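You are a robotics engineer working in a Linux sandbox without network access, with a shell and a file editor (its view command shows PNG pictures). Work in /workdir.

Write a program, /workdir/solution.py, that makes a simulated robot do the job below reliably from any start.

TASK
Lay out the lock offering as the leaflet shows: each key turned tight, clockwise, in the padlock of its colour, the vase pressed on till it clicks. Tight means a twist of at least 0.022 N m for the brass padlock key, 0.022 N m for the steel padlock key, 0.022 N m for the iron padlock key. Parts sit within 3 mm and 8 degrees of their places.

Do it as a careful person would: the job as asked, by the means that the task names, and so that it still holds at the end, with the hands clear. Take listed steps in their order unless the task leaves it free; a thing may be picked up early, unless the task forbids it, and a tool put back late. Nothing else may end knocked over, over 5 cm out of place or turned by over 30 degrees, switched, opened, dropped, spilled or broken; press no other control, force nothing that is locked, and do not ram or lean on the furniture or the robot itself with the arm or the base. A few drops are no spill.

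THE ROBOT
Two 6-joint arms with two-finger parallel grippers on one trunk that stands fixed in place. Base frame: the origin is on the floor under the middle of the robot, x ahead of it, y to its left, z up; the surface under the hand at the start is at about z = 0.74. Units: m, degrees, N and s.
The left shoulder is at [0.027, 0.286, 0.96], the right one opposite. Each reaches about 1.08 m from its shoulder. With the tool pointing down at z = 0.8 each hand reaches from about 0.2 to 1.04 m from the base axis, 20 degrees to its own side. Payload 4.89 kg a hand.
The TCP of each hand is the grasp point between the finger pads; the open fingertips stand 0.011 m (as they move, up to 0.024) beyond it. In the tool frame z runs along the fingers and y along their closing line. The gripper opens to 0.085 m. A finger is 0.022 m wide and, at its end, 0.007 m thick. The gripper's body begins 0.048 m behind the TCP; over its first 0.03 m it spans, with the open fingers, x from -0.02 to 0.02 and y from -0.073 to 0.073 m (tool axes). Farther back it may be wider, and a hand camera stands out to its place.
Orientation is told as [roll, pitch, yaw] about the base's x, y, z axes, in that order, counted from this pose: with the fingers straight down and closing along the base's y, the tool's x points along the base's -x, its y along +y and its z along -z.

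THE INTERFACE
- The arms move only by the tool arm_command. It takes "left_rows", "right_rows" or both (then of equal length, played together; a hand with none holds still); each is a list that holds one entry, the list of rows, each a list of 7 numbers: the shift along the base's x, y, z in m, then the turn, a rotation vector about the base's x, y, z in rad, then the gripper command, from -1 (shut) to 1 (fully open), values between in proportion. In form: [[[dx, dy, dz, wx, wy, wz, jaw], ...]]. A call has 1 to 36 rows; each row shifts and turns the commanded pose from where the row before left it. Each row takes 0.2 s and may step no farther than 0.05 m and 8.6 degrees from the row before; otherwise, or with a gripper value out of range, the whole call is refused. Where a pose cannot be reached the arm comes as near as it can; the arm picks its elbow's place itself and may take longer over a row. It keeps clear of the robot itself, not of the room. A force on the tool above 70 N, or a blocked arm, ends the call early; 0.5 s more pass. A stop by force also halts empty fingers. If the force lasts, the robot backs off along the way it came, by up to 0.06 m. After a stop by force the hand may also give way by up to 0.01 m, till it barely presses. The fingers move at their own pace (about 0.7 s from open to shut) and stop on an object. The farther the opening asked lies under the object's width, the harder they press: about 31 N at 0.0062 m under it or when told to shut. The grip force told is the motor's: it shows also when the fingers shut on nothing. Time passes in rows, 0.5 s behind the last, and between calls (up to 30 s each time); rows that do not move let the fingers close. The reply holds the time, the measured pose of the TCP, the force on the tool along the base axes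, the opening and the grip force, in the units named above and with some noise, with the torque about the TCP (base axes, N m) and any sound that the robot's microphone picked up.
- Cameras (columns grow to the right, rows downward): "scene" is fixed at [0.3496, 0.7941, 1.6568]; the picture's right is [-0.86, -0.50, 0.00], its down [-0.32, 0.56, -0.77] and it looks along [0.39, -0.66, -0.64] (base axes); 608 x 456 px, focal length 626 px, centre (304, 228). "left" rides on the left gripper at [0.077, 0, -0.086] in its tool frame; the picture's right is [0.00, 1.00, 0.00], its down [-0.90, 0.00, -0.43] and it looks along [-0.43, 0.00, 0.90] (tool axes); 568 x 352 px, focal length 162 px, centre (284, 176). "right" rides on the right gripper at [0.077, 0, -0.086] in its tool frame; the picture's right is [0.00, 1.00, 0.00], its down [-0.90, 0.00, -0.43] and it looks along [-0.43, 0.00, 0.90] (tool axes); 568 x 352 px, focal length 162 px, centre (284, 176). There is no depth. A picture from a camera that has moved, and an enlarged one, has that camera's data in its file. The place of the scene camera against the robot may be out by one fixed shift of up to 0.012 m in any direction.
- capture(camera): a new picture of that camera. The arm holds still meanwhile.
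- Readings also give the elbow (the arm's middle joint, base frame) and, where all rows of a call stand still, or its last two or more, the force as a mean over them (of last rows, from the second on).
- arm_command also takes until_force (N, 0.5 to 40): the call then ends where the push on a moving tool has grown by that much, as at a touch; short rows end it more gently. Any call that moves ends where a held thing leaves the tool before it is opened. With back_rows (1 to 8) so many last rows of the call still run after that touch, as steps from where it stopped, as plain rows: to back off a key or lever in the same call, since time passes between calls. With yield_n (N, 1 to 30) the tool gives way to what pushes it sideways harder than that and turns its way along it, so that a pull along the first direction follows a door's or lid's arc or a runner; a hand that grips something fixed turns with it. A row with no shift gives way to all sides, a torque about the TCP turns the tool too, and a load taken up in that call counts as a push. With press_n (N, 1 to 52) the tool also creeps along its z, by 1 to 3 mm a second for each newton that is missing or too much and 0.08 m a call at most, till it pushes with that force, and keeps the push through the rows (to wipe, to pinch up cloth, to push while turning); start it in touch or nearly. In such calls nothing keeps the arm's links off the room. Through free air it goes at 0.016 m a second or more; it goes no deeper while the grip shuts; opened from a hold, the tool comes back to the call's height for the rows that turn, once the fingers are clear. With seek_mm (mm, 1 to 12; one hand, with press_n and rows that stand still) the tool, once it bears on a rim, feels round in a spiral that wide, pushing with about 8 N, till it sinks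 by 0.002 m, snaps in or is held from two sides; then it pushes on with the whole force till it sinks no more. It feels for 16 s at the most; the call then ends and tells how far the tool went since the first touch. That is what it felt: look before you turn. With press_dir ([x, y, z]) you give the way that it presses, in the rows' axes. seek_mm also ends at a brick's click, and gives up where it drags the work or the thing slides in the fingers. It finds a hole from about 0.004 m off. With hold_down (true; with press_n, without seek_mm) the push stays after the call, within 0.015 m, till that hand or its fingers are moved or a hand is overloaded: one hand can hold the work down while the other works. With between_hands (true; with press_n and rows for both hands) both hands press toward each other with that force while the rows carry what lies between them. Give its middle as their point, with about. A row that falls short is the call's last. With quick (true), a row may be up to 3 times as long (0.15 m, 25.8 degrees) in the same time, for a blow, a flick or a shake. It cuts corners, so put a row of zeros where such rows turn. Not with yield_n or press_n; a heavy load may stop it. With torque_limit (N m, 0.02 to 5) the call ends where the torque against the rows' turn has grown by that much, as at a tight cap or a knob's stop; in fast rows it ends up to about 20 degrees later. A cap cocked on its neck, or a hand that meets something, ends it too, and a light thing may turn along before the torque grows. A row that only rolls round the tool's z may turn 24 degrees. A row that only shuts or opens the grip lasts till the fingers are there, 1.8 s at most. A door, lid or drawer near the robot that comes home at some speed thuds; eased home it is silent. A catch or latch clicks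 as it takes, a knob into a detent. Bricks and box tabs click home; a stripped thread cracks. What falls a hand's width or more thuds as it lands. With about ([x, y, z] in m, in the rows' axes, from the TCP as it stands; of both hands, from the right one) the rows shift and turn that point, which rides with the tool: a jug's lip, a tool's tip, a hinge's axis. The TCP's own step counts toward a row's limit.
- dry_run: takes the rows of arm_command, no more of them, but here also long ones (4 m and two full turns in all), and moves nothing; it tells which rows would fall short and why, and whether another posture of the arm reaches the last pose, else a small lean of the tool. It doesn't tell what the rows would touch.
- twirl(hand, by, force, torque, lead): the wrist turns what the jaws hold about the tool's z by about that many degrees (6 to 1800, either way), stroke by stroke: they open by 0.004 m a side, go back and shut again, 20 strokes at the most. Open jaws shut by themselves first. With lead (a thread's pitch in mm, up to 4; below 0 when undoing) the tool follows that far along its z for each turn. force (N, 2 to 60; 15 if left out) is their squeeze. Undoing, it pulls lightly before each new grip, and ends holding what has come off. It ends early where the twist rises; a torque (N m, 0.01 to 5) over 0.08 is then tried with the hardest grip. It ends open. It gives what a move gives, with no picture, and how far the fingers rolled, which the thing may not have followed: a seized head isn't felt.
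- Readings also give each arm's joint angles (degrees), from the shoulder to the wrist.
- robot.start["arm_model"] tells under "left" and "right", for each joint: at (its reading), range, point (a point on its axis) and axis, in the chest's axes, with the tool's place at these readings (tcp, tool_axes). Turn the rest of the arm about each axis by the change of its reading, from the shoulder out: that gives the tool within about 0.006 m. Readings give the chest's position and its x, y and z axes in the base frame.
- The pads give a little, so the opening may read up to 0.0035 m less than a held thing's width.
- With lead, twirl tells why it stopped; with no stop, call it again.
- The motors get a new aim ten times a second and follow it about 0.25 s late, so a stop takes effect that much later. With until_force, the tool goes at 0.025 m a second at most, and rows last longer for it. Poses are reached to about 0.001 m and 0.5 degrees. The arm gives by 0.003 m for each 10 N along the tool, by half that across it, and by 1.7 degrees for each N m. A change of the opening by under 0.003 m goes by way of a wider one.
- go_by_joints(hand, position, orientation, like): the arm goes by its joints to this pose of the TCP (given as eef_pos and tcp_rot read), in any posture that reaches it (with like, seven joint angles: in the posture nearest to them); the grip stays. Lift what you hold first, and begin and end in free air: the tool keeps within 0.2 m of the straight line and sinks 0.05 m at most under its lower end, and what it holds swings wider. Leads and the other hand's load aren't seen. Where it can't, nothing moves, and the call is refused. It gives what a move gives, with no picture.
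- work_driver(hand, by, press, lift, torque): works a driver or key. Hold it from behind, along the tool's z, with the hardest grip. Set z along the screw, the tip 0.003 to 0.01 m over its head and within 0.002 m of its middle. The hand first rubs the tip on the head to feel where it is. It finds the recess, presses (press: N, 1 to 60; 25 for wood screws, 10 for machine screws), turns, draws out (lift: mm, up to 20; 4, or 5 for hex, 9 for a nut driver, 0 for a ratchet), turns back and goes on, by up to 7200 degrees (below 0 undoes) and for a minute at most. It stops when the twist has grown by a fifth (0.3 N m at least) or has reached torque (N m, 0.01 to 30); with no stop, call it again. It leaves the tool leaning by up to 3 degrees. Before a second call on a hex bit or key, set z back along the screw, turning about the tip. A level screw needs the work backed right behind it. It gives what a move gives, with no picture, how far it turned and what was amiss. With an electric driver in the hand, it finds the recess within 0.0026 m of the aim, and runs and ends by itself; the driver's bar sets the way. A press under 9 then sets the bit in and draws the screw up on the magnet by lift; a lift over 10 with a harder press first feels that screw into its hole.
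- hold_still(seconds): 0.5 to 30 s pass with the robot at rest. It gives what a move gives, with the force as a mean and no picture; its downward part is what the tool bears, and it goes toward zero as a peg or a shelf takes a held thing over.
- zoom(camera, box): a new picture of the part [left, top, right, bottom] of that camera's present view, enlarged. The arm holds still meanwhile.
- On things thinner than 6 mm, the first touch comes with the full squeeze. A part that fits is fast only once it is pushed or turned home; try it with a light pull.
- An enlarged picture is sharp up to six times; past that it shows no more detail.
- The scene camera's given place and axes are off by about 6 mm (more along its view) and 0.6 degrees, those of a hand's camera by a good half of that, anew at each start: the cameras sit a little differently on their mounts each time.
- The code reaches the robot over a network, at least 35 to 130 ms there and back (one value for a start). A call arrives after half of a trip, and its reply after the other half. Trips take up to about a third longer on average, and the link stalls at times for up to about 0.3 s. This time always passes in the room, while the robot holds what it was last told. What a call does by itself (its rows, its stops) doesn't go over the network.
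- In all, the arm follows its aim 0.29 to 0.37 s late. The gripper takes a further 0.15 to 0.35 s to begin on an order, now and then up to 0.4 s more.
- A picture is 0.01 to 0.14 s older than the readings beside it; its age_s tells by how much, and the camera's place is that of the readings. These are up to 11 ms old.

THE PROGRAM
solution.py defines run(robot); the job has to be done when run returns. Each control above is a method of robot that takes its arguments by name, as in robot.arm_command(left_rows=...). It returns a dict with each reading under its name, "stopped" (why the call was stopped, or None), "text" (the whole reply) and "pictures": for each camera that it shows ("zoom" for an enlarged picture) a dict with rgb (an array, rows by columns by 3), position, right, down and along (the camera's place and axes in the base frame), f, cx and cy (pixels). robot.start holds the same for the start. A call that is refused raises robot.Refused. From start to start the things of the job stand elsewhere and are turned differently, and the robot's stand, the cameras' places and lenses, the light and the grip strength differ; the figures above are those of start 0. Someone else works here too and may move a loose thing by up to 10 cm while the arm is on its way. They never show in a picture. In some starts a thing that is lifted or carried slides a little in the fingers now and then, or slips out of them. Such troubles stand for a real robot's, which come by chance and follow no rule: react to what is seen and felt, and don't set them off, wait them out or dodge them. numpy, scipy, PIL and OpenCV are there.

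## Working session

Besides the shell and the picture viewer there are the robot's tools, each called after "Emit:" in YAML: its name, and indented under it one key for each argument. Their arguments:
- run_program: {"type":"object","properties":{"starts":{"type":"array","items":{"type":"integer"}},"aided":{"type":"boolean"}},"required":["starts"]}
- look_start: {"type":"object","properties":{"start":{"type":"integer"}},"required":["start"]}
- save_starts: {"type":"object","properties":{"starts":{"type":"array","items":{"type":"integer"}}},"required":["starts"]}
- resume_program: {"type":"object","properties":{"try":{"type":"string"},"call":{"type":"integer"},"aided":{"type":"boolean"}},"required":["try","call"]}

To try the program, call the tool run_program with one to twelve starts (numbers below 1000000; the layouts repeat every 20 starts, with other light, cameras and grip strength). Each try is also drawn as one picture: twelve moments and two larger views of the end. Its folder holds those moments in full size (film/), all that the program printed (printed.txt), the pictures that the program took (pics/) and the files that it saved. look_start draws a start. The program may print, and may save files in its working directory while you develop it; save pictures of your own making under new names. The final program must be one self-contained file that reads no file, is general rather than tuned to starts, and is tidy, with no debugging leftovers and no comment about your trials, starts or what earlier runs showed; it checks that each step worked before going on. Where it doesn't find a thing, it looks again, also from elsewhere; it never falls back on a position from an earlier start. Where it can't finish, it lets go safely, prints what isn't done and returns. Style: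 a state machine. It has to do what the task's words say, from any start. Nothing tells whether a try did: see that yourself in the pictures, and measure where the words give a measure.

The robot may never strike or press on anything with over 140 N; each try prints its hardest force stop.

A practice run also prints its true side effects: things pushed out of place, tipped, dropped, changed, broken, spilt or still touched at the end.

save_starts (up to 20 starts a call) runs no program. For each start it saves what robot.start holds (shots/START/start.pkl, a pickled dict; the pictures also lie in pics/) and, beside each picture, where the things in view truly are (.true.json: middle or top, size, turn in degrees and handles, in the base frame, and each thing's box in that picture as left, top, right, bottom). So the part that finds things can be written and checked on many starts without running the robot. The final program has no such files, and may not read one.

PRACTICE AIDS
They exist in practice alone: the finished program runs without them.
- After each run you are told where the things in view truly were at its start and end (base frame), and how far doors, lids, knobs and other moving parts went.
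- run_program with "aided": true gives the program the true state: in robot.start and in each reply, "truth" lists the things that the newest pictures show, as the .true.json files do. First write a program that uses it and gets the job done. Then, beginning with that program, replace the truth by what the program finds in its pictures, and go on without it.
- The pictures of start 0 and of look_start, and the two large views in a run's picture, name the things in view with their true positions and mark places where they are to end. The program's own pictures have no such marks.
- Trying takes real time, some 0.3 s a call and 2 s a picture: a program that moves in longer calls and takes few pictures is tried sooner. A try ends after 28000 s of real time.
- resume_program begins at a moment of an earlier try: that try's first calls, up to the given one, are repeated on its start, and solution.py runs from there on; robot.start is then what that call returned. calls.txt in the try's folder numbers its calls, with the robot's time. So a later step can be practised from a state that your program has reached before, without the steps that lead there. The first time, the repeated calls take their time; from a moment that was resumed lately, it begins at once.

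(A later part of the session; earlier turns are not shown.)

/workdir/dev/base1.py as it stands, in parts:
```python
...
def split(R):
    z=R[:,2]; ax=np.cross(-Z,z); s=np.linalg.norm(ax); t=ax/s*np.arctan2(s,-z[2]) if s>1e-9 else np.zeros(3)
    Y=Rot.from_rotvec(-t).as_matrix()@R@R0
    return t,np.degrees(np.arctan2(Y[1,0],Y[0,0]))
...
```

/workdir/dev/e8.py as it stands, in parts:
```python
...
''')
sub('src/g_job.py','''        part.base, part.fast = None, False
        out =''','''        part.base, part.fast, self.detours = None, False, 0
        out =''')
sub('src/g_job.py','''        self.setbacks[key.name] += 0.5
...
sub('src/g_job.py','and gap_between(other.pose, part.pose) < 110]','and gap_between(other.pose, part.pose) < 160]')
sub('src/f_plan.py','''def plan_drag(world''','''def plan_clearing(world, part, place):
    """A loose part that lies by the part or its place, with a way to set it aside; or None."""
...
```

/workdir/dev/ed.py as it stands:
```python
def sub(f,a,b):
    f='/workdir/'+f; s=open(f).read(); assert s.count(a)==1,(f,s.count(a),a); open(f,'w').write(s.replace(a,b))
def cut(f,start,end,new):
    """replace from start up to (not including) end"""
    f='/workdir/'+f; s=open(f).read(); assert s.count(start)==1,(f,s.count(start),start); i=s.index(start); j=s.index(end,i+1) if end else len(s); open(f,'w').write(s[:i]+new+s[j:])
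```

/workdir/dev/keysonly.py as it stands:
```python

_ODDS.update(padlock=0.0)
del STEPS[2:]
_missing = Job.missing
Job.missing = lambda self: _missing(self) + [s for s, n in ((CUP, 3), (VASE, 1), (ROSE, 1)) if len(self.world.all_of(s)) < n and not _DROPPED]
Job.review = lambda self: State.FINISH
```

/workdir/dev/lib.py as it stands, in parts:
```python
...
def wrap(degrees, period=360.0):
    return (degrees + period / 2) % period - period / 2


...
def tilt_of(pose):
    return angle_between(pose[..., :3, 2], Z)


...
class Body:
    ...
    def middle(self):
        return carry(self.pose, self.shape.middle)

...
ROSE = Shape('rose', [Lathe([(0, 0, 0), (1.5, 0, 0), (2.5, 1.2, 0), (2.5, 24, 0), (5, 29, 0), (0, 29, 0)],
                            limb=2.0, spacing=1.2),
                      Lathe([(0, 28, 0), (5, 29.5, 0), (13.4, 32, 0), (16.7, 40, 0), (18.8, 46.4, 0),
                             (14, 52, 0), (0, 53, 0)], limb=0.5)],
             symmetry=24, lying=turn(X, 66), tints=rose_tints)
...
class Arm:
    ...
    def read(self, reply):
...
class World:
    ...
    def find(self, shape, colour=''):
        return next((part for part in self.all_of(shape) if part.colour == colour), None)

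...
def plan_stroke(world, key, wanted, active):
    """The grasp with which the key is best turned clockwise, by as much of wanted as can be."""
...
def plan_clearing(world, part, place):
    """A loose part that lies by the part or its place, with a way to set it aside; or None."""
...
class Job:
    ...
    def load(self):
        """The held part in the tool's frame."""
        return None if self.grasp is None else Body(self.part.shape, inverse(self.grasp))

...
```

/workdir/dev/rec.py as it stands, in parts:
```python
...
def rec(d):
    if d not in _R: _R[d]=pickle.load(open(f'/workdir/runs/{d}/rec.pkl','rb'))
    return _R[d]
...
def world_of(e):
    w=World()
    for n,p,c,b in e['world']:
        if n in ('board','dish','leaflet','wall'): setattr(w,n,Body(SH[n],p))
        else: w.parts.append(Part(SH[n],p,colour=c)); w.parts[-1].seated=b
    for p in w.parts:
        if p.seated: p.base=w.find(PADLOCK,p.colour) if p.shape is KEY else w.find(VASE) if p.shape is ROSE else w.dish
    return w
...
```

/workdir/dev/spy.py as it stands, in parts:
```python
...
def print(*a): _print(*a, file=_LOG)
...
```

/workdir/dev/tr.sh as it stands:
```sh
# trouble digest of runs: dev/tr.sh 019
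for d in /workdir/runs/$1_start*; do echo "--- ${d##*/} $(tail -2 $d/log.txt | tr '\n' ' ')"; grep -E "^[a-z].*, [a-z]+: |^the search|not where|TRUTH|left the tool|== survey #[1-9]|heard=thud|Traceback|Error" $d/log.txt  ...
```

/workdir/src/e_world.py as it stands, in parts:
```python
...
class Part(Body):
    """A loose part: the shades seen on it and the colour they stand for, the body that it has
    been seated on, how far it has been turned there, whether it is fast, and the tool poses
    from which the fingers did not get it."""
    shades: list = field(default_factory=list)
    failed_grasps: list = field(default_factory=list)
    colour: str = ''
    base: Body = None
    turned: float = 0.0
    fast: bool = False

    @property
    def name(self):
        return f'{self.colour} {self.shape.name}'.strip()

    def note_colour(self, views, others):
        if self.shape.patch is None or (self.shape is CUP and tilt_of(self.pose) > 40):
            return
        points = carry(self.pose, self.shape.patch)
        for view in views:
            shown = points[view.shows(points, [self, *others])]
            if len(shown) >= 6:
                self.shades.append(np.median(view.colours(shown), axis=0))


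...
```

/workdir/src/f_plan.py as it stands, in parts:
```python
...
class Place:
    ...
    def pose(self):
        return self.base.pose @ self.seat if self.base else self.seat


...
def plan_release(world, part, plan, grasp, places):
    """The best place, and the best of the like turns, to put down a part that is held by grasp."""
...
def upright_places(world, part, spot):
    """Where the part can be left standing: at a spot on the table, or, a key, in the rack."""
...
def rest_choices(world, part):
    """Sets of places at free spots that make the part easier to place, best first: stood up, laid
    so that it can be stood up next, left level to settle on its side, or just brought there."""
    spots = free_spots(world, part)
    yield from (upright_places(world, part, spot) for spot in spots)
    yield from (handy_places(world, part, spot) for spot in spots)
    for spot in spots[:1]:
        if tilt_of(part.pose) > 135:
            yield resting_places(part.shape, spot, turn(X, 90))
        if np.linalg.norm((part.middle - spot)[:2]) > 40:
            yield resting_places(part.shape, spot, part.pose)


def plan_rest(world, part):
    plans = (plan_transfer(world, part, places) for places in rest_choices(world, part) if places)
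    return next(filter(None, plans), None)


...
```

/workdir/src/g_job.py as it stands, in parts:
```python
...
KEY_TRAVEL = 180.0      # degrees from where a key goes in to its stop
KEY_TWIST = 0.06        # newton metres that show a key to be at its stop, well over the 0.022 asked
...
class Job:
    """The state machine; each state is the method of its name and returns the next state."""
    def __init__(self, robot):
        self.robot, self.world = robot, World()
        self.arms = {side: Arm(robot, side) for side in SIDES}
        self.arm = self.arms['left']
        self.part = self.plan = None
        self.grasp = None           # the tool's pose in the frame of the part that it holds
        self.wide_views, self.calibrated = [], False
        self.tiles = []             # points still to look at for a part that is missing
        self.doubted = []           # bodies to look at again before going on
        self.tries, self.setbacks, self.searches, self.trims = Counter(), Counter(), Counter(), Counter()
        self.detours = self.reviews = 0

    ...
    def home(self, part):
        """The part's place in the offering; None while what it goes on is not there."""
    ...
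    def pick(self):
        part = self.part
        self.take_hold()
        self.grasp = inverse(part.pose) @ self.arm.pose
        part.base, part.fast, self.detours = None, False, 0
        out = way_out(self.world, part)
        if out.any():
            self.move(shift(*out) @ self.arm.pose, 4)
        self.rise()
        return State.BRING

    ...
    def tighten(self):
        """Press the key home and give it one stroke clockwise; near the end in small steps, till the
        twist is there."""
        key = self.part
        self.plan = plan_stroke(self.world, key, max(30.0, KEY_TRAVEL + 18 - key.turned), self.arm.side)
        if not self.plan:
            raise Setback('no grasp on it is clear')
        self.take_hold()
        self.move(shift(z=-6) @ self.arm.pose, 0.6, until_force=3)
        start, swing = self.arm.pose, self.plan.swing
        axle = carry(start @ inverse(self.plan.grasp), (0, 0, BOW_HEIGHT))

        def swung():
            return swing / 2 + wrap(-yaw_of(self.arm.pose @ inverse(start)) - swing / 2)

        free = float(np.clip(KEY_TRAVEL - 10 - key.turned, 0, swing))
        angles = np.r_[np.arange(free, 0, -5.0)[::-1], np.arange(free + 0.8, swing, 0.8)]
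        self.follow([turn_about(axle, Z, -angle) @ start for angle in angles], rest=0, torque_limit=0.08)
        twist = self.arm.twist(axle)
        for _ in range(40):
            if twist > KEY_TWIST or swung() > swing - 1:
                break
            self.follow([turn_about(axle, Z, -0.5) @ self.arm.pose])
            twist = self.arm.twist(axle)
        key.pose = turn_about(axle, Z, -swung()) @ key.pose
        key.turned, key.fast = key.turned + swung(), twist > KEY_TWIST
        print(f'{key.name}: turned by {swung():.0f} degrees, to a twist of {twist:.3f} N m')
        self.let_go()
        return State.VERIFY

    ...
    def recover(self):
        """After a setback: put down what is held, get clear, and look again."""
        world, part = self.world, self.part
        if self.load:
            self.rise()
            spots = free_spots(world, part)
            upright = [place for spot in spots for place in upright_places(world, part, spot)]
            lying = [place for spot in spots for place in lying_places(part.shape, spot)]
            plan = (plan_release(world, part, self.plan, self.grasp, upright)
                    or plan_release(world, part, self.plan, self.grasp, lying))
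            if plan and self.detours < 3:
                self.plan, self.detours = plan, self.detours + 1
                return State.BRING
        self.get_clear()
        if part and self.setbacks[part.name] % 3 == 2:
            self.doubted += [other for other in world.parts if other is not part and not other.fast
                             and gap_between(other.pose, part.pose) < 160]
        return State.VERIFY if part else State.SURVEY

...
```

```bash
cd /workdir/dev; cat > ky.py <<'E'
# key turn against its padlock in the truth: after tightening and at the end
import glob,pickle,re,sys,numpy as np,collections
w=lambda a:(a+90)%180-90
C=collections.Counter()
for f in sorted(glob.glob('/workdir/runs/0[23][0-9]_*/rec.pkl')):
    d=f.split('/')[-2]
    if d<(sys.argv[1] if len(sys.argv)>1 else '023'): continue
    R=pickle.load(open(f,'rb')); log=open(f.replace('rec.pkl','log.txt')).read()
    if 'laid out' not in log: continue
    for m in ('brass','steel','iron'):
        T=R['truth']; k,p=T[m+' padlock key'],T[m+' padlock']; r=w(k['yaw']-p['yaw']); C[r]+=1
        if r>=3:
            seq=[]
            for e in R['events']:
                t=e['truth']
                if m+' padlock key' in t and np.linalg.norm(np.subtract(t[m+' padlock key']['centre'],t[m+' padlock']['centre']))<.025:
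                    s=(t[m+' padlock key']['yaw'],t[m+' padlock']['yaw'],t[m+' padlock key']['tilt'])
                    if not seq or seq[-1]!=s: seq.append(s)
            print(d,m,r,seq,re.findall(m+r' key: turned by (\d+) degrees, to a twist of (\S+)',log))
print(sorted(C.items()))
E
python3 ky.py
```

```text
027_start154 iron 3.0 [(-116.0, -120.0, 0), (57.0, -127.0, 0), (64.0, -119.0, 0)] [('186', '0.069')]
027_start155 brass 3.0 [(-177.0, 0.0, 0), (-3.0, -6.0, 0), (4.0, 1.0, 0)] [('186', '0.105')]
027_start157 brass 3.0 [(3.0, -1.0, 0), (-146.0, -3.0, 0), (178.0, -6.0, 0), (-177.0, 0.0, 0), (-178.0, -1.0, 0)] [('148', '-0.020'), ('37', '0.067')]
[(-2.0, 3), (-1.0, 14), (0.0, 41), (1.0, 33), (2.0, 11), (3.0, 3)]
```

```bash
cd /workdir/dev; grep -n "turned" ../src/*.py | grep -v "^../src/f_plan" | cut -c1-170
```

```text
../src/c_arm.py:13:    """The tool pointing down, leaning away from its camera's side, then turned about z."""
../src/e_world.py:9:    been seated on, how far it has been turned there, whether it is fast, and the tool poses
../src/e_world.py:15:    turned: float = 0.0
../src/e_world.py:153:        turned = [Body(DISH, rough.pose @ turn(Z, angle)) for angle in range(0, 120, step)]
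../src/e_world.py:154:        _, rough = max(scan([view], turned, reach, cell), key=lambda entry: entry[0])
../src/g_job.py:9:# How far a seated part may seem to be off: sideways, upward, tilted and turned.
../src/g_job.py:443:        """How far the part at a pose is from its place: sideways, upward, tilted and turned."""
../src/g_job.py:445:        turned = wrap(yaw_of(offset), 360 / part.shape.symmetry) if part.shape.symmetry < 24 else 0.0
../src/g_job.py:448:        return np.linalg.norm(miss[:2]), miss[2], tilt_of(offset), turned
../src/g_job.py:460:        locked_in = place and part.turned > 20 and self.near(part, place)
../src/g_job.py:462:            part.base, part.turned, part.fast = None, 0.0, False
../src/g_job.py:464:        aside, above, tilt, turned = self.misfit(part, part.pose)
../src/g_job.py:468:        print(f'{part.name}: {aside:.1f} mm off, {above:.1f} mm up, tilted {tilt:.1f}, turned {turned:.1f}')
../src/g_job.py:470:            part.turned += wrap(-turned - part.turned, 180)
../src/g_job.py:471:            part.fast &= part.turned > KEY_TRAVEL - 8
../src/g_job.py:475:        if part.shape is PADLOCK and (abs(turned) > 3 or aside > 1.9) and self.trims[part.name] < 3:
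../src/g_job.py:610:        self.plan = plan_stroke(self.world, key, max(30.0, KEY_TRAVEL + 18 - key.turned), self.arm.side)
../src/g_job.py:621:        free = float(np.clip(KEY_TRAVEL - 10 - key.turned, 0, swing))
../src/g_job.py:631:        key.turned, key.fast = key.turned + swung(), twist > KEY_TWIST
../src/g_job.py:632:        print(f'{key.name}: turned by {swung():.0f} degrees, to a twist of {twist:.3f} N m')
../src/g_job.py:692:            turned = part.shape.symmetry < 24 and abs(yaw_of(seen.pose @ inverse(part.pose))) > 4
../src/g_job.py:694:            if turned or moved or support(seen, views, world.bodies(part)) < STILL_THERE:
```

```bash
cd /workdir/dev; cat > e11.py <<'E'
from ed import *
cut('src/e_world.py','''    """A loose part: the shades''','''    shades: list''','''    """A loose part: the shades seen on it, the tool poses from which the fingers did not get it,
    its colour, the body that it has been seated on, and whether it is fast there."""
''')
sub('src/e_world.py','    turned: float = 0.0\n','')
sub('src/g_job.py','''        self.tries, self.setbacks,''','''        self.turns = Counter()      # how far each key has been turned in its padlock
        self.tries, self.setbacks,''')
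sub('src/g_job.py','place and part.turned > 20 and','place and self.turns[part.name] > 20 and')
sub('src/g_job.py','part.base, part.turned, part.fast = None, 0.0, False','part.base, part.fast = None, False')
sub('src/g_job.py','''            part.turned += wrap(-turned - part.turned, 180)
            part.fast &= part.turned > KEY_TRAVEL - 8
''','''            self.turns[part.name] += wrap(-turned - self.turns[part.name], 180)
            part.fast &= self.turns[part.name] > KEY_TRAVEL - 12
''')
sub('src/g_job.py','''        key = self.part
        self.plan = plan_stroke(self.world, key, max(30.0, KEY_TRAVEL + 18 - key.turned), self.arm.side)
''','''        key, left = self.part, KEY_TRAVEL - self.turns[self.part.name]
        self.plan = plan_stroke(self.world, key, max(30.0, left + 18), self.arm.side)
''')
sub('src/g_job.py','np.clip(KEY_TRAVEL - 10 - key.turned, 0, swing)','np.clip(left - 10, 0, swing)')
sub('src/g_job.py','''        key.turned, key.fast = key.turned + swung(), twist > KEY_TWIST
''','''        key.fast = twist > KEY_TWIST
        self.turns[key.name] += swung()
''')
sub('src/g_job.py','''        part.base, part.fast, self.detours = None, False, 0
''','''        part.base, part.fast = None, False
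        self.turns[part.name] = self.detours = 0
''')
E
python3 e11.py; cat > clear.py <<'E'


# ======== development only: set neighbours aside although there is no need
_prep = Job.prepare
_USED = Counter()
def _p(self):
    part = self.part
    if _USED['n'] < 2 and self.tries[part.name] == 1 and plan_clearing(self.world, part, self.home(part)):
        _USED['n'] += 1; self.tries[part.name] = 5; print('   CLEARING for', part.name)
    return _prep(self)
Job.prepare = _p
E
cd ..; sh dev/build.sh dev/spy.py dev/clear.py; python3 dev/lint.py | tail -1; cat dev/build.sh; grep -n "turned" dev/mkresume.py dev/chaos.py dev/keysonly.py | head
```

```text
2278 lines; >110: 0 >120: []
cd /workdir; cat src/[a-z]_*.py > dev/lib.py; cp dev/lib.py solution.py; for f in "$@"; do cat $f >> solution.py; done
dev/mkresume.py:18:        if p.seated: p.base=w.find(PADLOCK,p.colour) if p.shape is KEY else w.find(VASE) if p.shape is ROSE else w.dish; p.fast=p.shape in (KEY,VASE); p.turned=185.*(p.shape is KEY)
```

Emit:
run_program:
  starts: [219,212,217,218,200,201]
  aided: true

```text
start 219: the program ran to its end; ended at 1240 s after 667 calls; force stops 0; side effects: none; picture: runs/032_start219/film.png
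truly, at the start (base frame, m): copper lock dish middle [0.735, -0.035, 0.769], turned -90.0 degrees; brass padlock middle [0.527, -0.001, 0.749], turned -4.0 degrees; steel padlock middle [0.692, 0.142, 0.758], turned -141.0 degrees; iron padlock middle [0.517, 0.095, 0.749], turned 44.0 degrees; kumkum cup middle [0.812, -0.353, 0.754], turned -15.0 degrees; turmeric cup middle [0.739, -0.367, 0.754], turned -7.0 degrees; rice cup middle [0.526, -0.092, 0.754], turned -86.0 degrees; pink rose middle [0.582, -0.09, 0.766], turned 105.0 degrees; brass padlock key middle [0.827, -0.23, 0.775], turned -90.0 degrees; steel padlock key middle [0.827, -0.275, 0.775], turned -90.0 degrees; iron padlock key middle [0.827, -0.185, 0.775], turned -90.0 degrees; brass bud vase middle [0.902, -0.323, 0.761], turned 118.0 degrees; blue felt board middle [0.735, -0.035, 0.754], turned -90.0 degrees
truly, at the end (base frame, m): copper lock dish middle [0.735, -0.035, 0.769], turned -90.0 degrees; brass padlock middle [0.792, -0.035, 0.776], turned 0.0 degrees; steel padlock middle [0.706, 0.014, 0.776], turned 120.0 degrees; iron padlock middle [0.706, -0.085, 0.776], turned -120.0 degrees; kumkum cup middle [0.766, 0.019, 0.781], turned 17.0 degrees; turmeric cup middle [0.766, -0.091, 0.781], turned -7.0 degrees; rice cup middle [0.671, -0.035, 0.781], turned -86.0 degrees; pink rose middle [0.735, -0.036, 0.817], turned 126.0 degrees; brass padlock key middle [0.782, -0.035, 0.795], turned 1.0 degrees; steel padlock key middle [0.711, 0.006, 0.795], turned 121.0 degrees; iron padlock key middle [0.711, -0.076, 0.795], turned 62.0 degrees; brass bud vase middle [0.735, -0.035, 0.792], turned 119.0 degrees
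The lock offering is laid out. calls 666 t 1239 cpu 74

start 212: the program ran to its end; ended at 1309 s after 721 calls; force stops 0; side effects: none; picture: runs/032_start212/film.png
truly, at the start (base frame, m): copper lock dish middle [0.685, 0.065, 0.769], turned -90.0 degrees; brass padlock middle [0.49, 0.239, 0.749], turned 22.0 degrees; steel padlock middle [0.786, 0.314, 0.758], turned -109.0 degrees; iron padlock middle [0.703, 0.298, 0.758], turned 17.0 degrees; kumkum cup middle [0.844, -0.197, 0.754], turned -116.0 degrees; turmeric cup middle [0.671, -0.248, 0.754], turned 93.0 degrees; rice cup middle [0.731, -0.261, 0.754], turned -10.0 degrees; pink rose middle [0.574, -0.228, 0.766], turned 32.0 degrees; brass padlock key middle [0.777, -0.13, 0.775], turned -90.0 degrees; steel padlock key middle [0.777, -0.175, 0.775], turned -90.0 degrees; iron padlock key middle [0.777, -0.085, 0.775], turned -90.0 degrees; brass bud vase middle [0.501, -0.049, 0.761], turned 141.0 degrees; blue felt board middle [0.685, 0.065, 0.754], turned -90.0 degrees
truly, at the end (base frame, m): copper lock dish middle [0.683, 0.066, 0.769], turned -90.0 degrees; brass padlock middle [0.739, 0.066, 0.776], turned -1.0 degrees; steel padlock middle [0.654, 0.116, 0.776], turned 120.0 degrees; iron padlock middle [0.654, 0.017, 0.776], turned -119.0 degrees; kumkum cup middle [0.714, 0.12, 0.781], turned 102.0 degrees; turmeric cup middle [0.714, 0.011, 0.781], turned 91.0 degrees; rice cup middle [0.62, 0.066, 0.781], turned -9.0 degrees; pink rose middle [0.683, 0.067, 0.817], turned 66.0 degrees; brass padlock key middle [0.73, 0.066, 0.795], turned -179.0 degrees; steel padlock key middle [0.659, 0.107, 0.795], turned 121.0 degrees; iron padlock key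 middle [0.659, 0.025, 0.795], turned 61.0 degrees; brass bud vase middle [0.683, 0.066, 0.792], turned 142.0 degrees
The lock offering is laid out. calls 720 t 1308 cpu 69

start 217: the program ran to its end; ended at 1120 s after 582 calls; force stops 0; side effects: none; picture: runs/032_start217/film.png
truly, at the start (base frame, m): copper lock dish middle [0.789, 0.06, 0.769], turned -91.0 degrees; brass padlock middle [0.897, 0.302, 0.758], turned -167.0 degrees; steel padlock middle [0.761, 0.296, 0.758], turned -105.0 degrees; iron padlock middle [0.566, 0.004, 0.749], turned -46.0 degrees; kumkum cup middle [0.568, 0.072, 0.754], turned -83.0 degrees; turmeric cup middle [0.613, -0.069, 0.754], turned -76.0 degrees; rice cup middle [0.664, -0.198, 0.763], turned 51.0 degrees; pink rose middle [0.848, -0.268, 0.766], turned 111.0 degrees; brass padlock key middle [0.879, -0.136, 0.775], turned -91.0 degrees; steel padlock key middle [0.878, -0.181, 0.775], turned -91.0 degrees; iron padlock key middle [0.879, -0.091, 0.775], turned -91.0 degrees; brass bud vase middle [0.686, -0.265, 0.761], turned -35.0 degrees; blue felt board middle [0.789, 0.06, 0.754], turned -91.0 degrees
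truly, at the end (base frame, m): copper lock dish middle [0.789, 0.06, 0.769], turned -91.0 degrees; brass padlock middle [0.845, 0.06, 0.776], turned -2.0 degrees; steel padlock middle [0.761, 0.11, 0.776], turned 119.0 degrees; iron padlock middle [0.759, 0.012, 0.776], turned -121.0 degrees; kumkum cup middle [0.821, 0.114, 0.781], turned -85.0 degrees; turmeric cup middle [0.82, 0.005, 0.781], turned -77.0 degrees; rice cup middle [0.726, 0.061, 0.781], turned 50.0 degrees; pink rose middle [0.789, 0.06, 0.817], turned -137.0 degrees; brass padlock key middle [0.836, 0.06, 0.795], turned 180.0 degrees; steel padlock key middle [0.766, 0.102, 0.795], turned 121.0 degrees; iron padlock key middle [0.764, 0.02, 0.795], turned 60.0 degrees; brass bud vase middle [0.789, 0.06, 0.792], turned -28.0 degrees
The lock offering is laid out. calls 581 t 1120 cpu 63

start 218: the program ran to its end; ended at 1376 s after 711 calls; force stops 0; side effects: none; picture: runs/032_start218/film.png
truly, at the start (base frame, m): copper lock dish middle [0.685, 0.065, 0.769], turned -90.0 degrees; brass padlock middle [0.589, 0.348, 0.752], turned 57.0 degrees; steel padlock middle [0.486, 0.173, 0.749], turned 122.0 degrees; iron padlock middle [0.576, 0.215, 0.758], turned -11.0 degrees; kumkum cup middle [0.496, 0.104, 0.754], turned -3.0 degrees; turmeric cup middle [0.418, 0.053, 0.754], turned -144.0 degrees; rice cup middle [0.685, -0.103, 0.763], turned 178.0 degrees; pink rose middle [0.641, -0.241, 0.766], turned -4.0 degrees; brass padlock key middle [0.777, -0.13, 0.775], turned -90.0 degrees; steel padlock key middle [0.777, -0.175, 0.775], turned -90.0 degrees; iron padlock key middle [0.777, -0.085, 0.775], turned -90.0 degrees; brass bud vase middle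 [0.858, -0.145, 0.751], turned 76.0 degrees; blue felt board middle [0.685, 0.065, 0.754], turned -90.0 degrees; lock offering leaflet middle [0.939, 0.081, 0.873], turned -87.0 degrees
truly, at the end (base frame, m): copper lock dish middle [0.685, 0.066, 0.769], turned -91.0 degrees; brass padlock middle [0.742, 0.066, 0.776], turned -1.0 degrees; steel padlock middle [0.657, 0.116, 0.776], turned 119.0 degrees; iron padlock middle [0.655, 0.018, 0.776], turned -120.0 degrees; kumkum cup middle [0.717, 0.12, 0.781], turned -3.0 degrees; turmeric cup middle [0.715, 0.011, 0.781], turned -151.0 degrees; rice cup middle [0.622, 0.068, 0.781], turned 177.0 degrees; pink rose middle [0.684, 0.066, 0.817], turned -5.0 degrees; brass padlock key middle [0.732, 0.066, 0.795], turned -179.0 degrees; steel padlock key middle [0.662, 0.107, 0.795], turned 117.0 degrees; iron padlock key middle [0.66, 0.026, 0.795], turned 60.0 degrees; brass bud vase middle [0.685, 0.066, 0.792], turned -98.0 degrees
The lock offering is laid out. calls 710 t 1376 cpu 92

start 200: the program ran to its end; ended at 1272 s after 688 calls; force stops 0; side effects: none; picture: runs/032_start200/film.png
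truly, at the start (base frame, m): copper lock dish middle [0.835, -0.035, 0.769], turned -90.0 degrees; brass padlock middle [0.918, 0.134, 0.758], turned 70.0 degrees; steel padlock middle [0.701, 0.124, 0.757], turned -80.0 degrees; iron padlock middle [0.747, 0.222, 0.758], turned -75.0 degrees; kumkum cup middle [0.995, -0.28, 0.754], turned 68.0 degrees; turmeric cup middle [0.604, -0.13, 0.754], turned -28.0 degrees; rice cup middle [0.709, -0.384, 0.754], turned 26.0 degrees; pink rose middle [0.681, 0.011, 0.766], turned 67.0 degrees; brass padlock key middle [0.927, -0.23, 0.775], turned -90.0 degrees; steel padlock key middle [0.927, -0.275, 0.775], turned -90.0 degrees; iron padlock key middle [0.927, -0.185, 0.775], turned -90.0 degrees; brass bud vase middle [0.619, -0.196, 0.761], turned 20.0 degrees
truly, at the end (base frame, m): copper lock dish middle [0.835, -0.034, 0.769], turned -90.0 degrees; brass padlock middle [0.893, -0.034, 0.776], turned 0.0 degrees; steel padlock middle [0.807, 0.015, 0.776], turned 121.0 degrees; iron padlock middle [0.807, -0.083, 0.776], turned -120.0 degrees; kumkum cup middle [0.868, 0.02, 0.781], turned -79.0 degrees; turmeric cup middle [0.867, -0.088, 0.781], turned -30.0 degrees; rice cup middle [0.773, -0.034, 0.781], turned 25.0 degrees; pink rose middle [0.836, -0.035, 0.817], turned 94.0 degrees; brass padlock key middle [0.883, -0.034, 0.795], turned 180.0 degrees; steel padlock key middle [0.812, 0.007, 0.795], turned 121.0 degrees; iron padlock key middle [0.812, -0.075, 0.795], turned 61.0 degrees; brass bud vase middle [0.835, -0.034, 0.792], turned 20.0 degrees
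The lock offering is laid out. calls 687 t 1272 cpu 68

start 201: the program ran to its end; ended at 1198 s after 655 calls; force stops 0; side effects: none; picture: runs/032_start201/film.png
truly, at the start (base frame, m): copper lock dish middle [0.711, -0.014, 0.769], turned 90.0 degrees; brass padlock middle [0.787, 0.206, 0.758], turned -129.0 degrees; steel padlock middle [0.668, 0.22, 0.758], turned 67.0 degrees; iron padlock middle [0.481, 0.026, 0.749], turned -148.0 degrees; kumkum cup middle [0.652, -0.222, 0.763], turned -99.0 degrees; turmeric cup middle [0.477, -0.039, 0.754], turned 177.0 degrees; rice cup middle [0.952, -0.27, 0.754], turned 141.0 degrees; pink rose middle [0.637, -0.335, 0.766], turned -168.0 degrees; brass padlock key middle [0.777, -0.23, 0.775], turned -90.0 degrees; steel padlock key middle [0.777, -0.275, 0.775], turned -90.0 degrees; iron padlock key middle [0.777, -0.185, 0.775], turned -90.0 degrees; brass bud vase middle [0.568, 0.12, 0.769], turned 80.0 degrees; blue felt board middle [0.685, -0.035, 0.754], turned -90.0 degrees
truly, at the end (base frame, m): copper lock dish middle [0.709, -0.014, 0.769], turned 89.0 degrees; brass padlock middle [0.652, -0.013, 0.776], turned 179.0 degrees; steel padlock middle [0.737, -0.064, 0.776], turned -60.0 degrees; iron padlock middle [0.738, 0.036, 0.776], turned 60.0 degrees; kumkum cup middle [0.677, -0.067, 0.781], turned -101.0 degrees; turmeric cup middle [0.678, 0.041, 0.781], turned 177.0 degrees; rice cup middle [0.772, -0.014, 0.781], turned 155.0 degrees; pink rose middle [0.709, -0.012, 0.817], turned -140.0 degrees; brass padlock key middle [0.662, -0.014, 0.795], turned 0.0 degrees; steel padlock key middle [0.732, -0.055, 0.795], turned 120.0 degrees; iron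 padlock key middle [0.733, 0.027, 0.795], turned 60.0 degrees; brass bud vase middle [0.709, -0.014, 0.792], turned 79.0 degrees
The lock offering is laid out. calls 654 t 1198 cpu 64
```

```bash
cd /workdir; sh dev/tr.sh 032 10 140; grep -H -A4 CLEARING runs/032*/log.txt | cut -c1-170; grep -h "key: turned by" runs/032*/log.txt | awk '{print $5,$11}' | tr '\n' ';'; echo; grep -h -A4 "== tighten" runs/032_start217/log.txt | cut -c1-220 | head -12
```

```text
--- 032_start200 The lock offering is laid out. calls 687 t 1272 cpu 68 
--- 032_start201 The lock offering is laid out. calls 654 t 1198 cpu 64 
--- 032_start212 The lock offering is laid out. calls 720 t 1308 cpu 69 
      1    TRUTH steel padlock [0.786, 0.314, 0.758] y-109.0 t0 -> [0.737, 0.288, 0.758] y-105.0 t0
      1 steel padlock, pick: the fingers closed to 0.0 mm
--- 032_start217 The lock offering is laid out. calls 581 t 1120 cpu 63 
--- 032_start218 The lock offering is laid out. calls 710 t 1376 cpu 92 
      1    TRUTH steel padlock [0.485, 0.173, 0.749] y122.0 t0 -> [0.481, 0.161, 0.749] y93.0 t0
      1    #100 stop=stopped in row 10 (left hand): the held thing left the tool; the commanded  heard=None F=[0.3, 0.1, 0.9] M=[-0.02, 0.05, 0.02] 
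      1 steel padlock, pick: it slipped out of the fingers
      1    #611 stop=stopped in row 27 (left hand): the held thing left the tool; the commanded  heard=None F=[-0.5, -0.2, 0.3] M=[0.02, -0.04, 0.03
      1 vase, bring: it slipped out of the fingers
--- 032_start219 The lock offering is laid out. calls 666 t 1239 cpu 74 
      1    TRUTH kumkum cup [0.812, -0.353, 0.754] y-15.0 t0 -> [0.754, -0.419, 0.754] y-13.0 t0
      1 kumkum cup, pick: the fingers closed to 0.1 mm
      1 kumkum cup: not where it was
      1 == survey #456 t=837 kumkum cup
      1 rose: not where it was
      1 == survey #520 t=960 rose
runs/032_start212/log.txt:   CLEARING for turmeric cup
runs/032_start212/log.txt-== prepare #462 t=817 turmeric cup
runs/032_start212/log.txt-   plan right cost 0.0 hold 23,12,0.0,29.6 lean 0 swing 0 to (460.0,90.0,740.0) yaw 0.0 tilt 0.0 cpu 0.6
runs/032_start212/log.txt-== pick #462 t=817 rice cup
runs/032_start212/log.txt-   track cup True 0.86 d [-0.1 -0.3 -0. ] 0.0 err [-0.5  0.4 -0.5] [ric
--
runs/032_start219/log.txt:   CLEARING for rice cup
runs/032_start219/log.txt-== prepare #478 t=880 rice cup
runs/032_start219/log.txt-   plan left cost 0.5 hold 43,12,0.0,35.6 lean 15 swing 0 to (520.0,45.0,740.0) yaw 0.0 tilt 0.0 cpu 0.7
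runs/032_start219/log.txt-== pick #478 t=880 rose
runs/032_start219/log.txt-   track rose True 0.89 d [-0.2 -0.9  0. ] -0.5 err [-0.1 -0.7  0.5] [pin
187 0.076;78 0.004;109 0.073;187 0.085;187 0.095;183 0.092;185 0.065;187 0.068;186 0.075;187 0.083;187 0.128;147 0.011;38 0.097;187 0.103;188 0.088;188 0.064;185 0.089;188 0.129;186 0.130;189 0.085;
== tighten #186 t=384 steel key
   track padlock True 0.74 d [-0.4  0.1  0. ] 0.1 err [-0.8  0.7 -0.7] [ste
   #202 stop=stopped in row 5 (left hand): the force on the tool changed by as much as w heard=None F=[1.1, -0.3, -0.6] M=[0.03, -0.03, -0.04] z=0.8214 w=0.0041
   #204 stop=stopped in row 21 (left hand): the torque grew by the amount asked; the com heard=None F=[0.3, -0.5, 0.5] M=[-0.04, -0.02, 0.04] z=0.8211 w=0.0041
steel key: turned by 187 degrees, to a twist of 0.128 N m
--
== tighten #271 t=541 brass key
   track padlock True 0.79 d [-0.   0.1 -0.2] -0.5 err [-0.3 -0.6 -0.1] [bra
   #279 stop=stopped in row 5 (left hand): the force on the tool changed by as much as w heard=None F=[0.0, 0.4, 0.5] M=[0.0, -0.04, 0.01] z=0.822 w=0.004
brass key: turned by 147 degrees, to a twist of 0.011 N m
   plan left cost 1.8 hold 34.0,9,0.0,4 lean 1 swing 147 to  cpu 0.7
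--
```

```bash
cd /workdir; awk '/== pick #478/,/== prepare #5[3-9]/' runs/032_start219/log.txt | grep -v -E "^    (key|padlock|cup|vase)" | cut -c1-175 | head -50; ls runs/032_start219/dbg | awk -F_ '$1>=478 && $1<=545' | tr '\n' ' '
```

```text
== pick #478 t=880 rose
   track rose True 0.89 d [-0.2 -0.9  0. ] -0.5 err [-0.1 -0.7  0.5] [pin
    (581.6,-90.8,811.1) yaw 179.4 tilt 0.2  err [-1.3 -0.8 -0.4] [pink rose yaw 105.0 tilt 0] w 36.3
== bring #495 t=912 rose
   load 0.82 d [ 1.6  0.4 -0.3] rot [-0.5  1.3  0.1] err [-1.2  0.4  0.2] [pink rose yaw 106.0 tilt 0]
    (519.9,47.1,807.8) yaw -0.1 tilt 1.6  err [-1.2  0.4  0.2] [pink rose yaw 106.0 tilt 0] w 36.3
== put #499 t=917 rose
   load 0.77 d [0.8 0.1 0.1] rot [-0.   0.7  0. ] err [-0.6  1.  -0.2] [pink rose yaw 106.0 tilt 1]
   #508 stop=stopped in row 6 (left hand): the force on the tool changed by as much as w heard=None F=[0.8, -0.3, -0.5] M=[0.03, -0.02, -0.01] z=0.7934 w=0.0363
== verify #510 t=939 rose
   recognise [520.  45. 766.] None 0.00
   recognise [520.  45. 766.] None 0.00
rose: not where it was
    (520.0,45.0,740.0) yaw 0.0 tilt 0.0  err [   3.  -140.    14.5] [pink rose yaw 125.0 tilt 68] w 85.0
== survey #520 t=960 rose
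   track dish True 0.64 d [0.3 0.1 0. ] 0.1 err [-0.1 -0.2  0.5] [cop
   dish (734.9,-35.2,749.0) yaw 0.0 tilt 0.1  err [-0.1 -0.2  0.5] [copper lock dish yaw -90.0 tilt 0] [array([-2. ,  1.9,  5.9]), array([-3.1,  0.8,  0.6])]
== search #538 t=991 rose
   recognise [538. 161. 760.] rose 0.61
    rose (515.3,208.5,741.8) yaw 2.1 tilt 66.0  err [-0.8 -0.7  0.5] [pink rose yaw 125.0 tilt 68] []
== prepare #542 t=998 kumkum cup
0481_096.jpg 0499_097.jpg 0499_098.jpg 0502_099.jpg 0502_100.jpg 0538_101.jpg 0544_102.jpg 
```

```bash
cd /workdir/dev; cat > e12.py <<'E'
from ed import *
sub('src/f_plan.py','''    """Sets of places at free spots that make the part easier to place, best first: stood up, laid
    so that it can be stood up next, left level to settle on its side, or just brought there."""''','''    """Sets of places at free spots that make the part easier to place, best first: stood up (not the
    rose, which would topple), laid so that it can be stood up next, left level to settle on its side,
    or just brought there."""''')
sub('src/f_plan.py','yield from (upright_places(world, part, spot) for spot in spots)','yield from (upright_places(world, part, spot) for spot in spots if part.shape is not ROSE)')
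sub('src/g_job.py','''            plan = (plan_release(world, part, self.plan, self.grasp, upright)
                    or plan_release(world, part, self.plan, self.grasp, lying))
''','''            first, second = (lying, upright) if part.shape is ROSE else (upright, lying)
            plan = (plan_release(world, part, self.plan, self.grasp, first)
                    or plan_release(world, part, self.plan, self.grasp, second))
''')
E
python3 e12.py; sed -i 's/; p.turned=185.\*(p.shape is KEY)//' mkresume.py; cd ..; sh dev/build.sh dev/spy.py dev/clear.py; python3 dev/lint.py | tail -1; cd dev; cat > r11.py <<'E'
from rec import *
import time
for d in ('032_start219','032_start200','032_start218','031_start194','031_start186'):
    R=rec(d); e=[e for e in R['events'] if e['kind']=='judge'][5]; w=world_of(e); p=w.find(ROSE); t0=time.time(); pl=plan_rest(w,p)
    print(d,p.middle.round(),pl and (pl.side,round(pl.cost,1),pl.hold.height,pl.hold.depth,round(180-tilt_of(p.pose@pl.grasp)),round(180-tilt_of(pl.place.pose@pl.grasp)),round(tilt_of(pl.place.pose))),round(time.time()-t0,1))
E
OMP_NUM_THREADS=1 python3 r11.py
```

```text
2280 lines; >110: 0 >120: []
032_start219 [582. -90. 767.] ('left', np.float64(3.2), 43, 12, 15, 81, 66) 11.0
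032_start200 [682.  11. 767.] ('left', np.float64(3.2), 43, 12, 15, 56, 66) 11.8
032_start218 [ 641. -242.  766.] ('right', np.float64(3.2), 43, 12, 15, 77, 66) 12.8
031_start194 [ 565. -197.  766.] ('left', np.float64(3.2), 43, 12, 15, 63, 66) 11.4
031_start186 [1011. -307.  766.] ('right', np.float64(3.4), 43, 12, 23, 78, 66) 9.9
```

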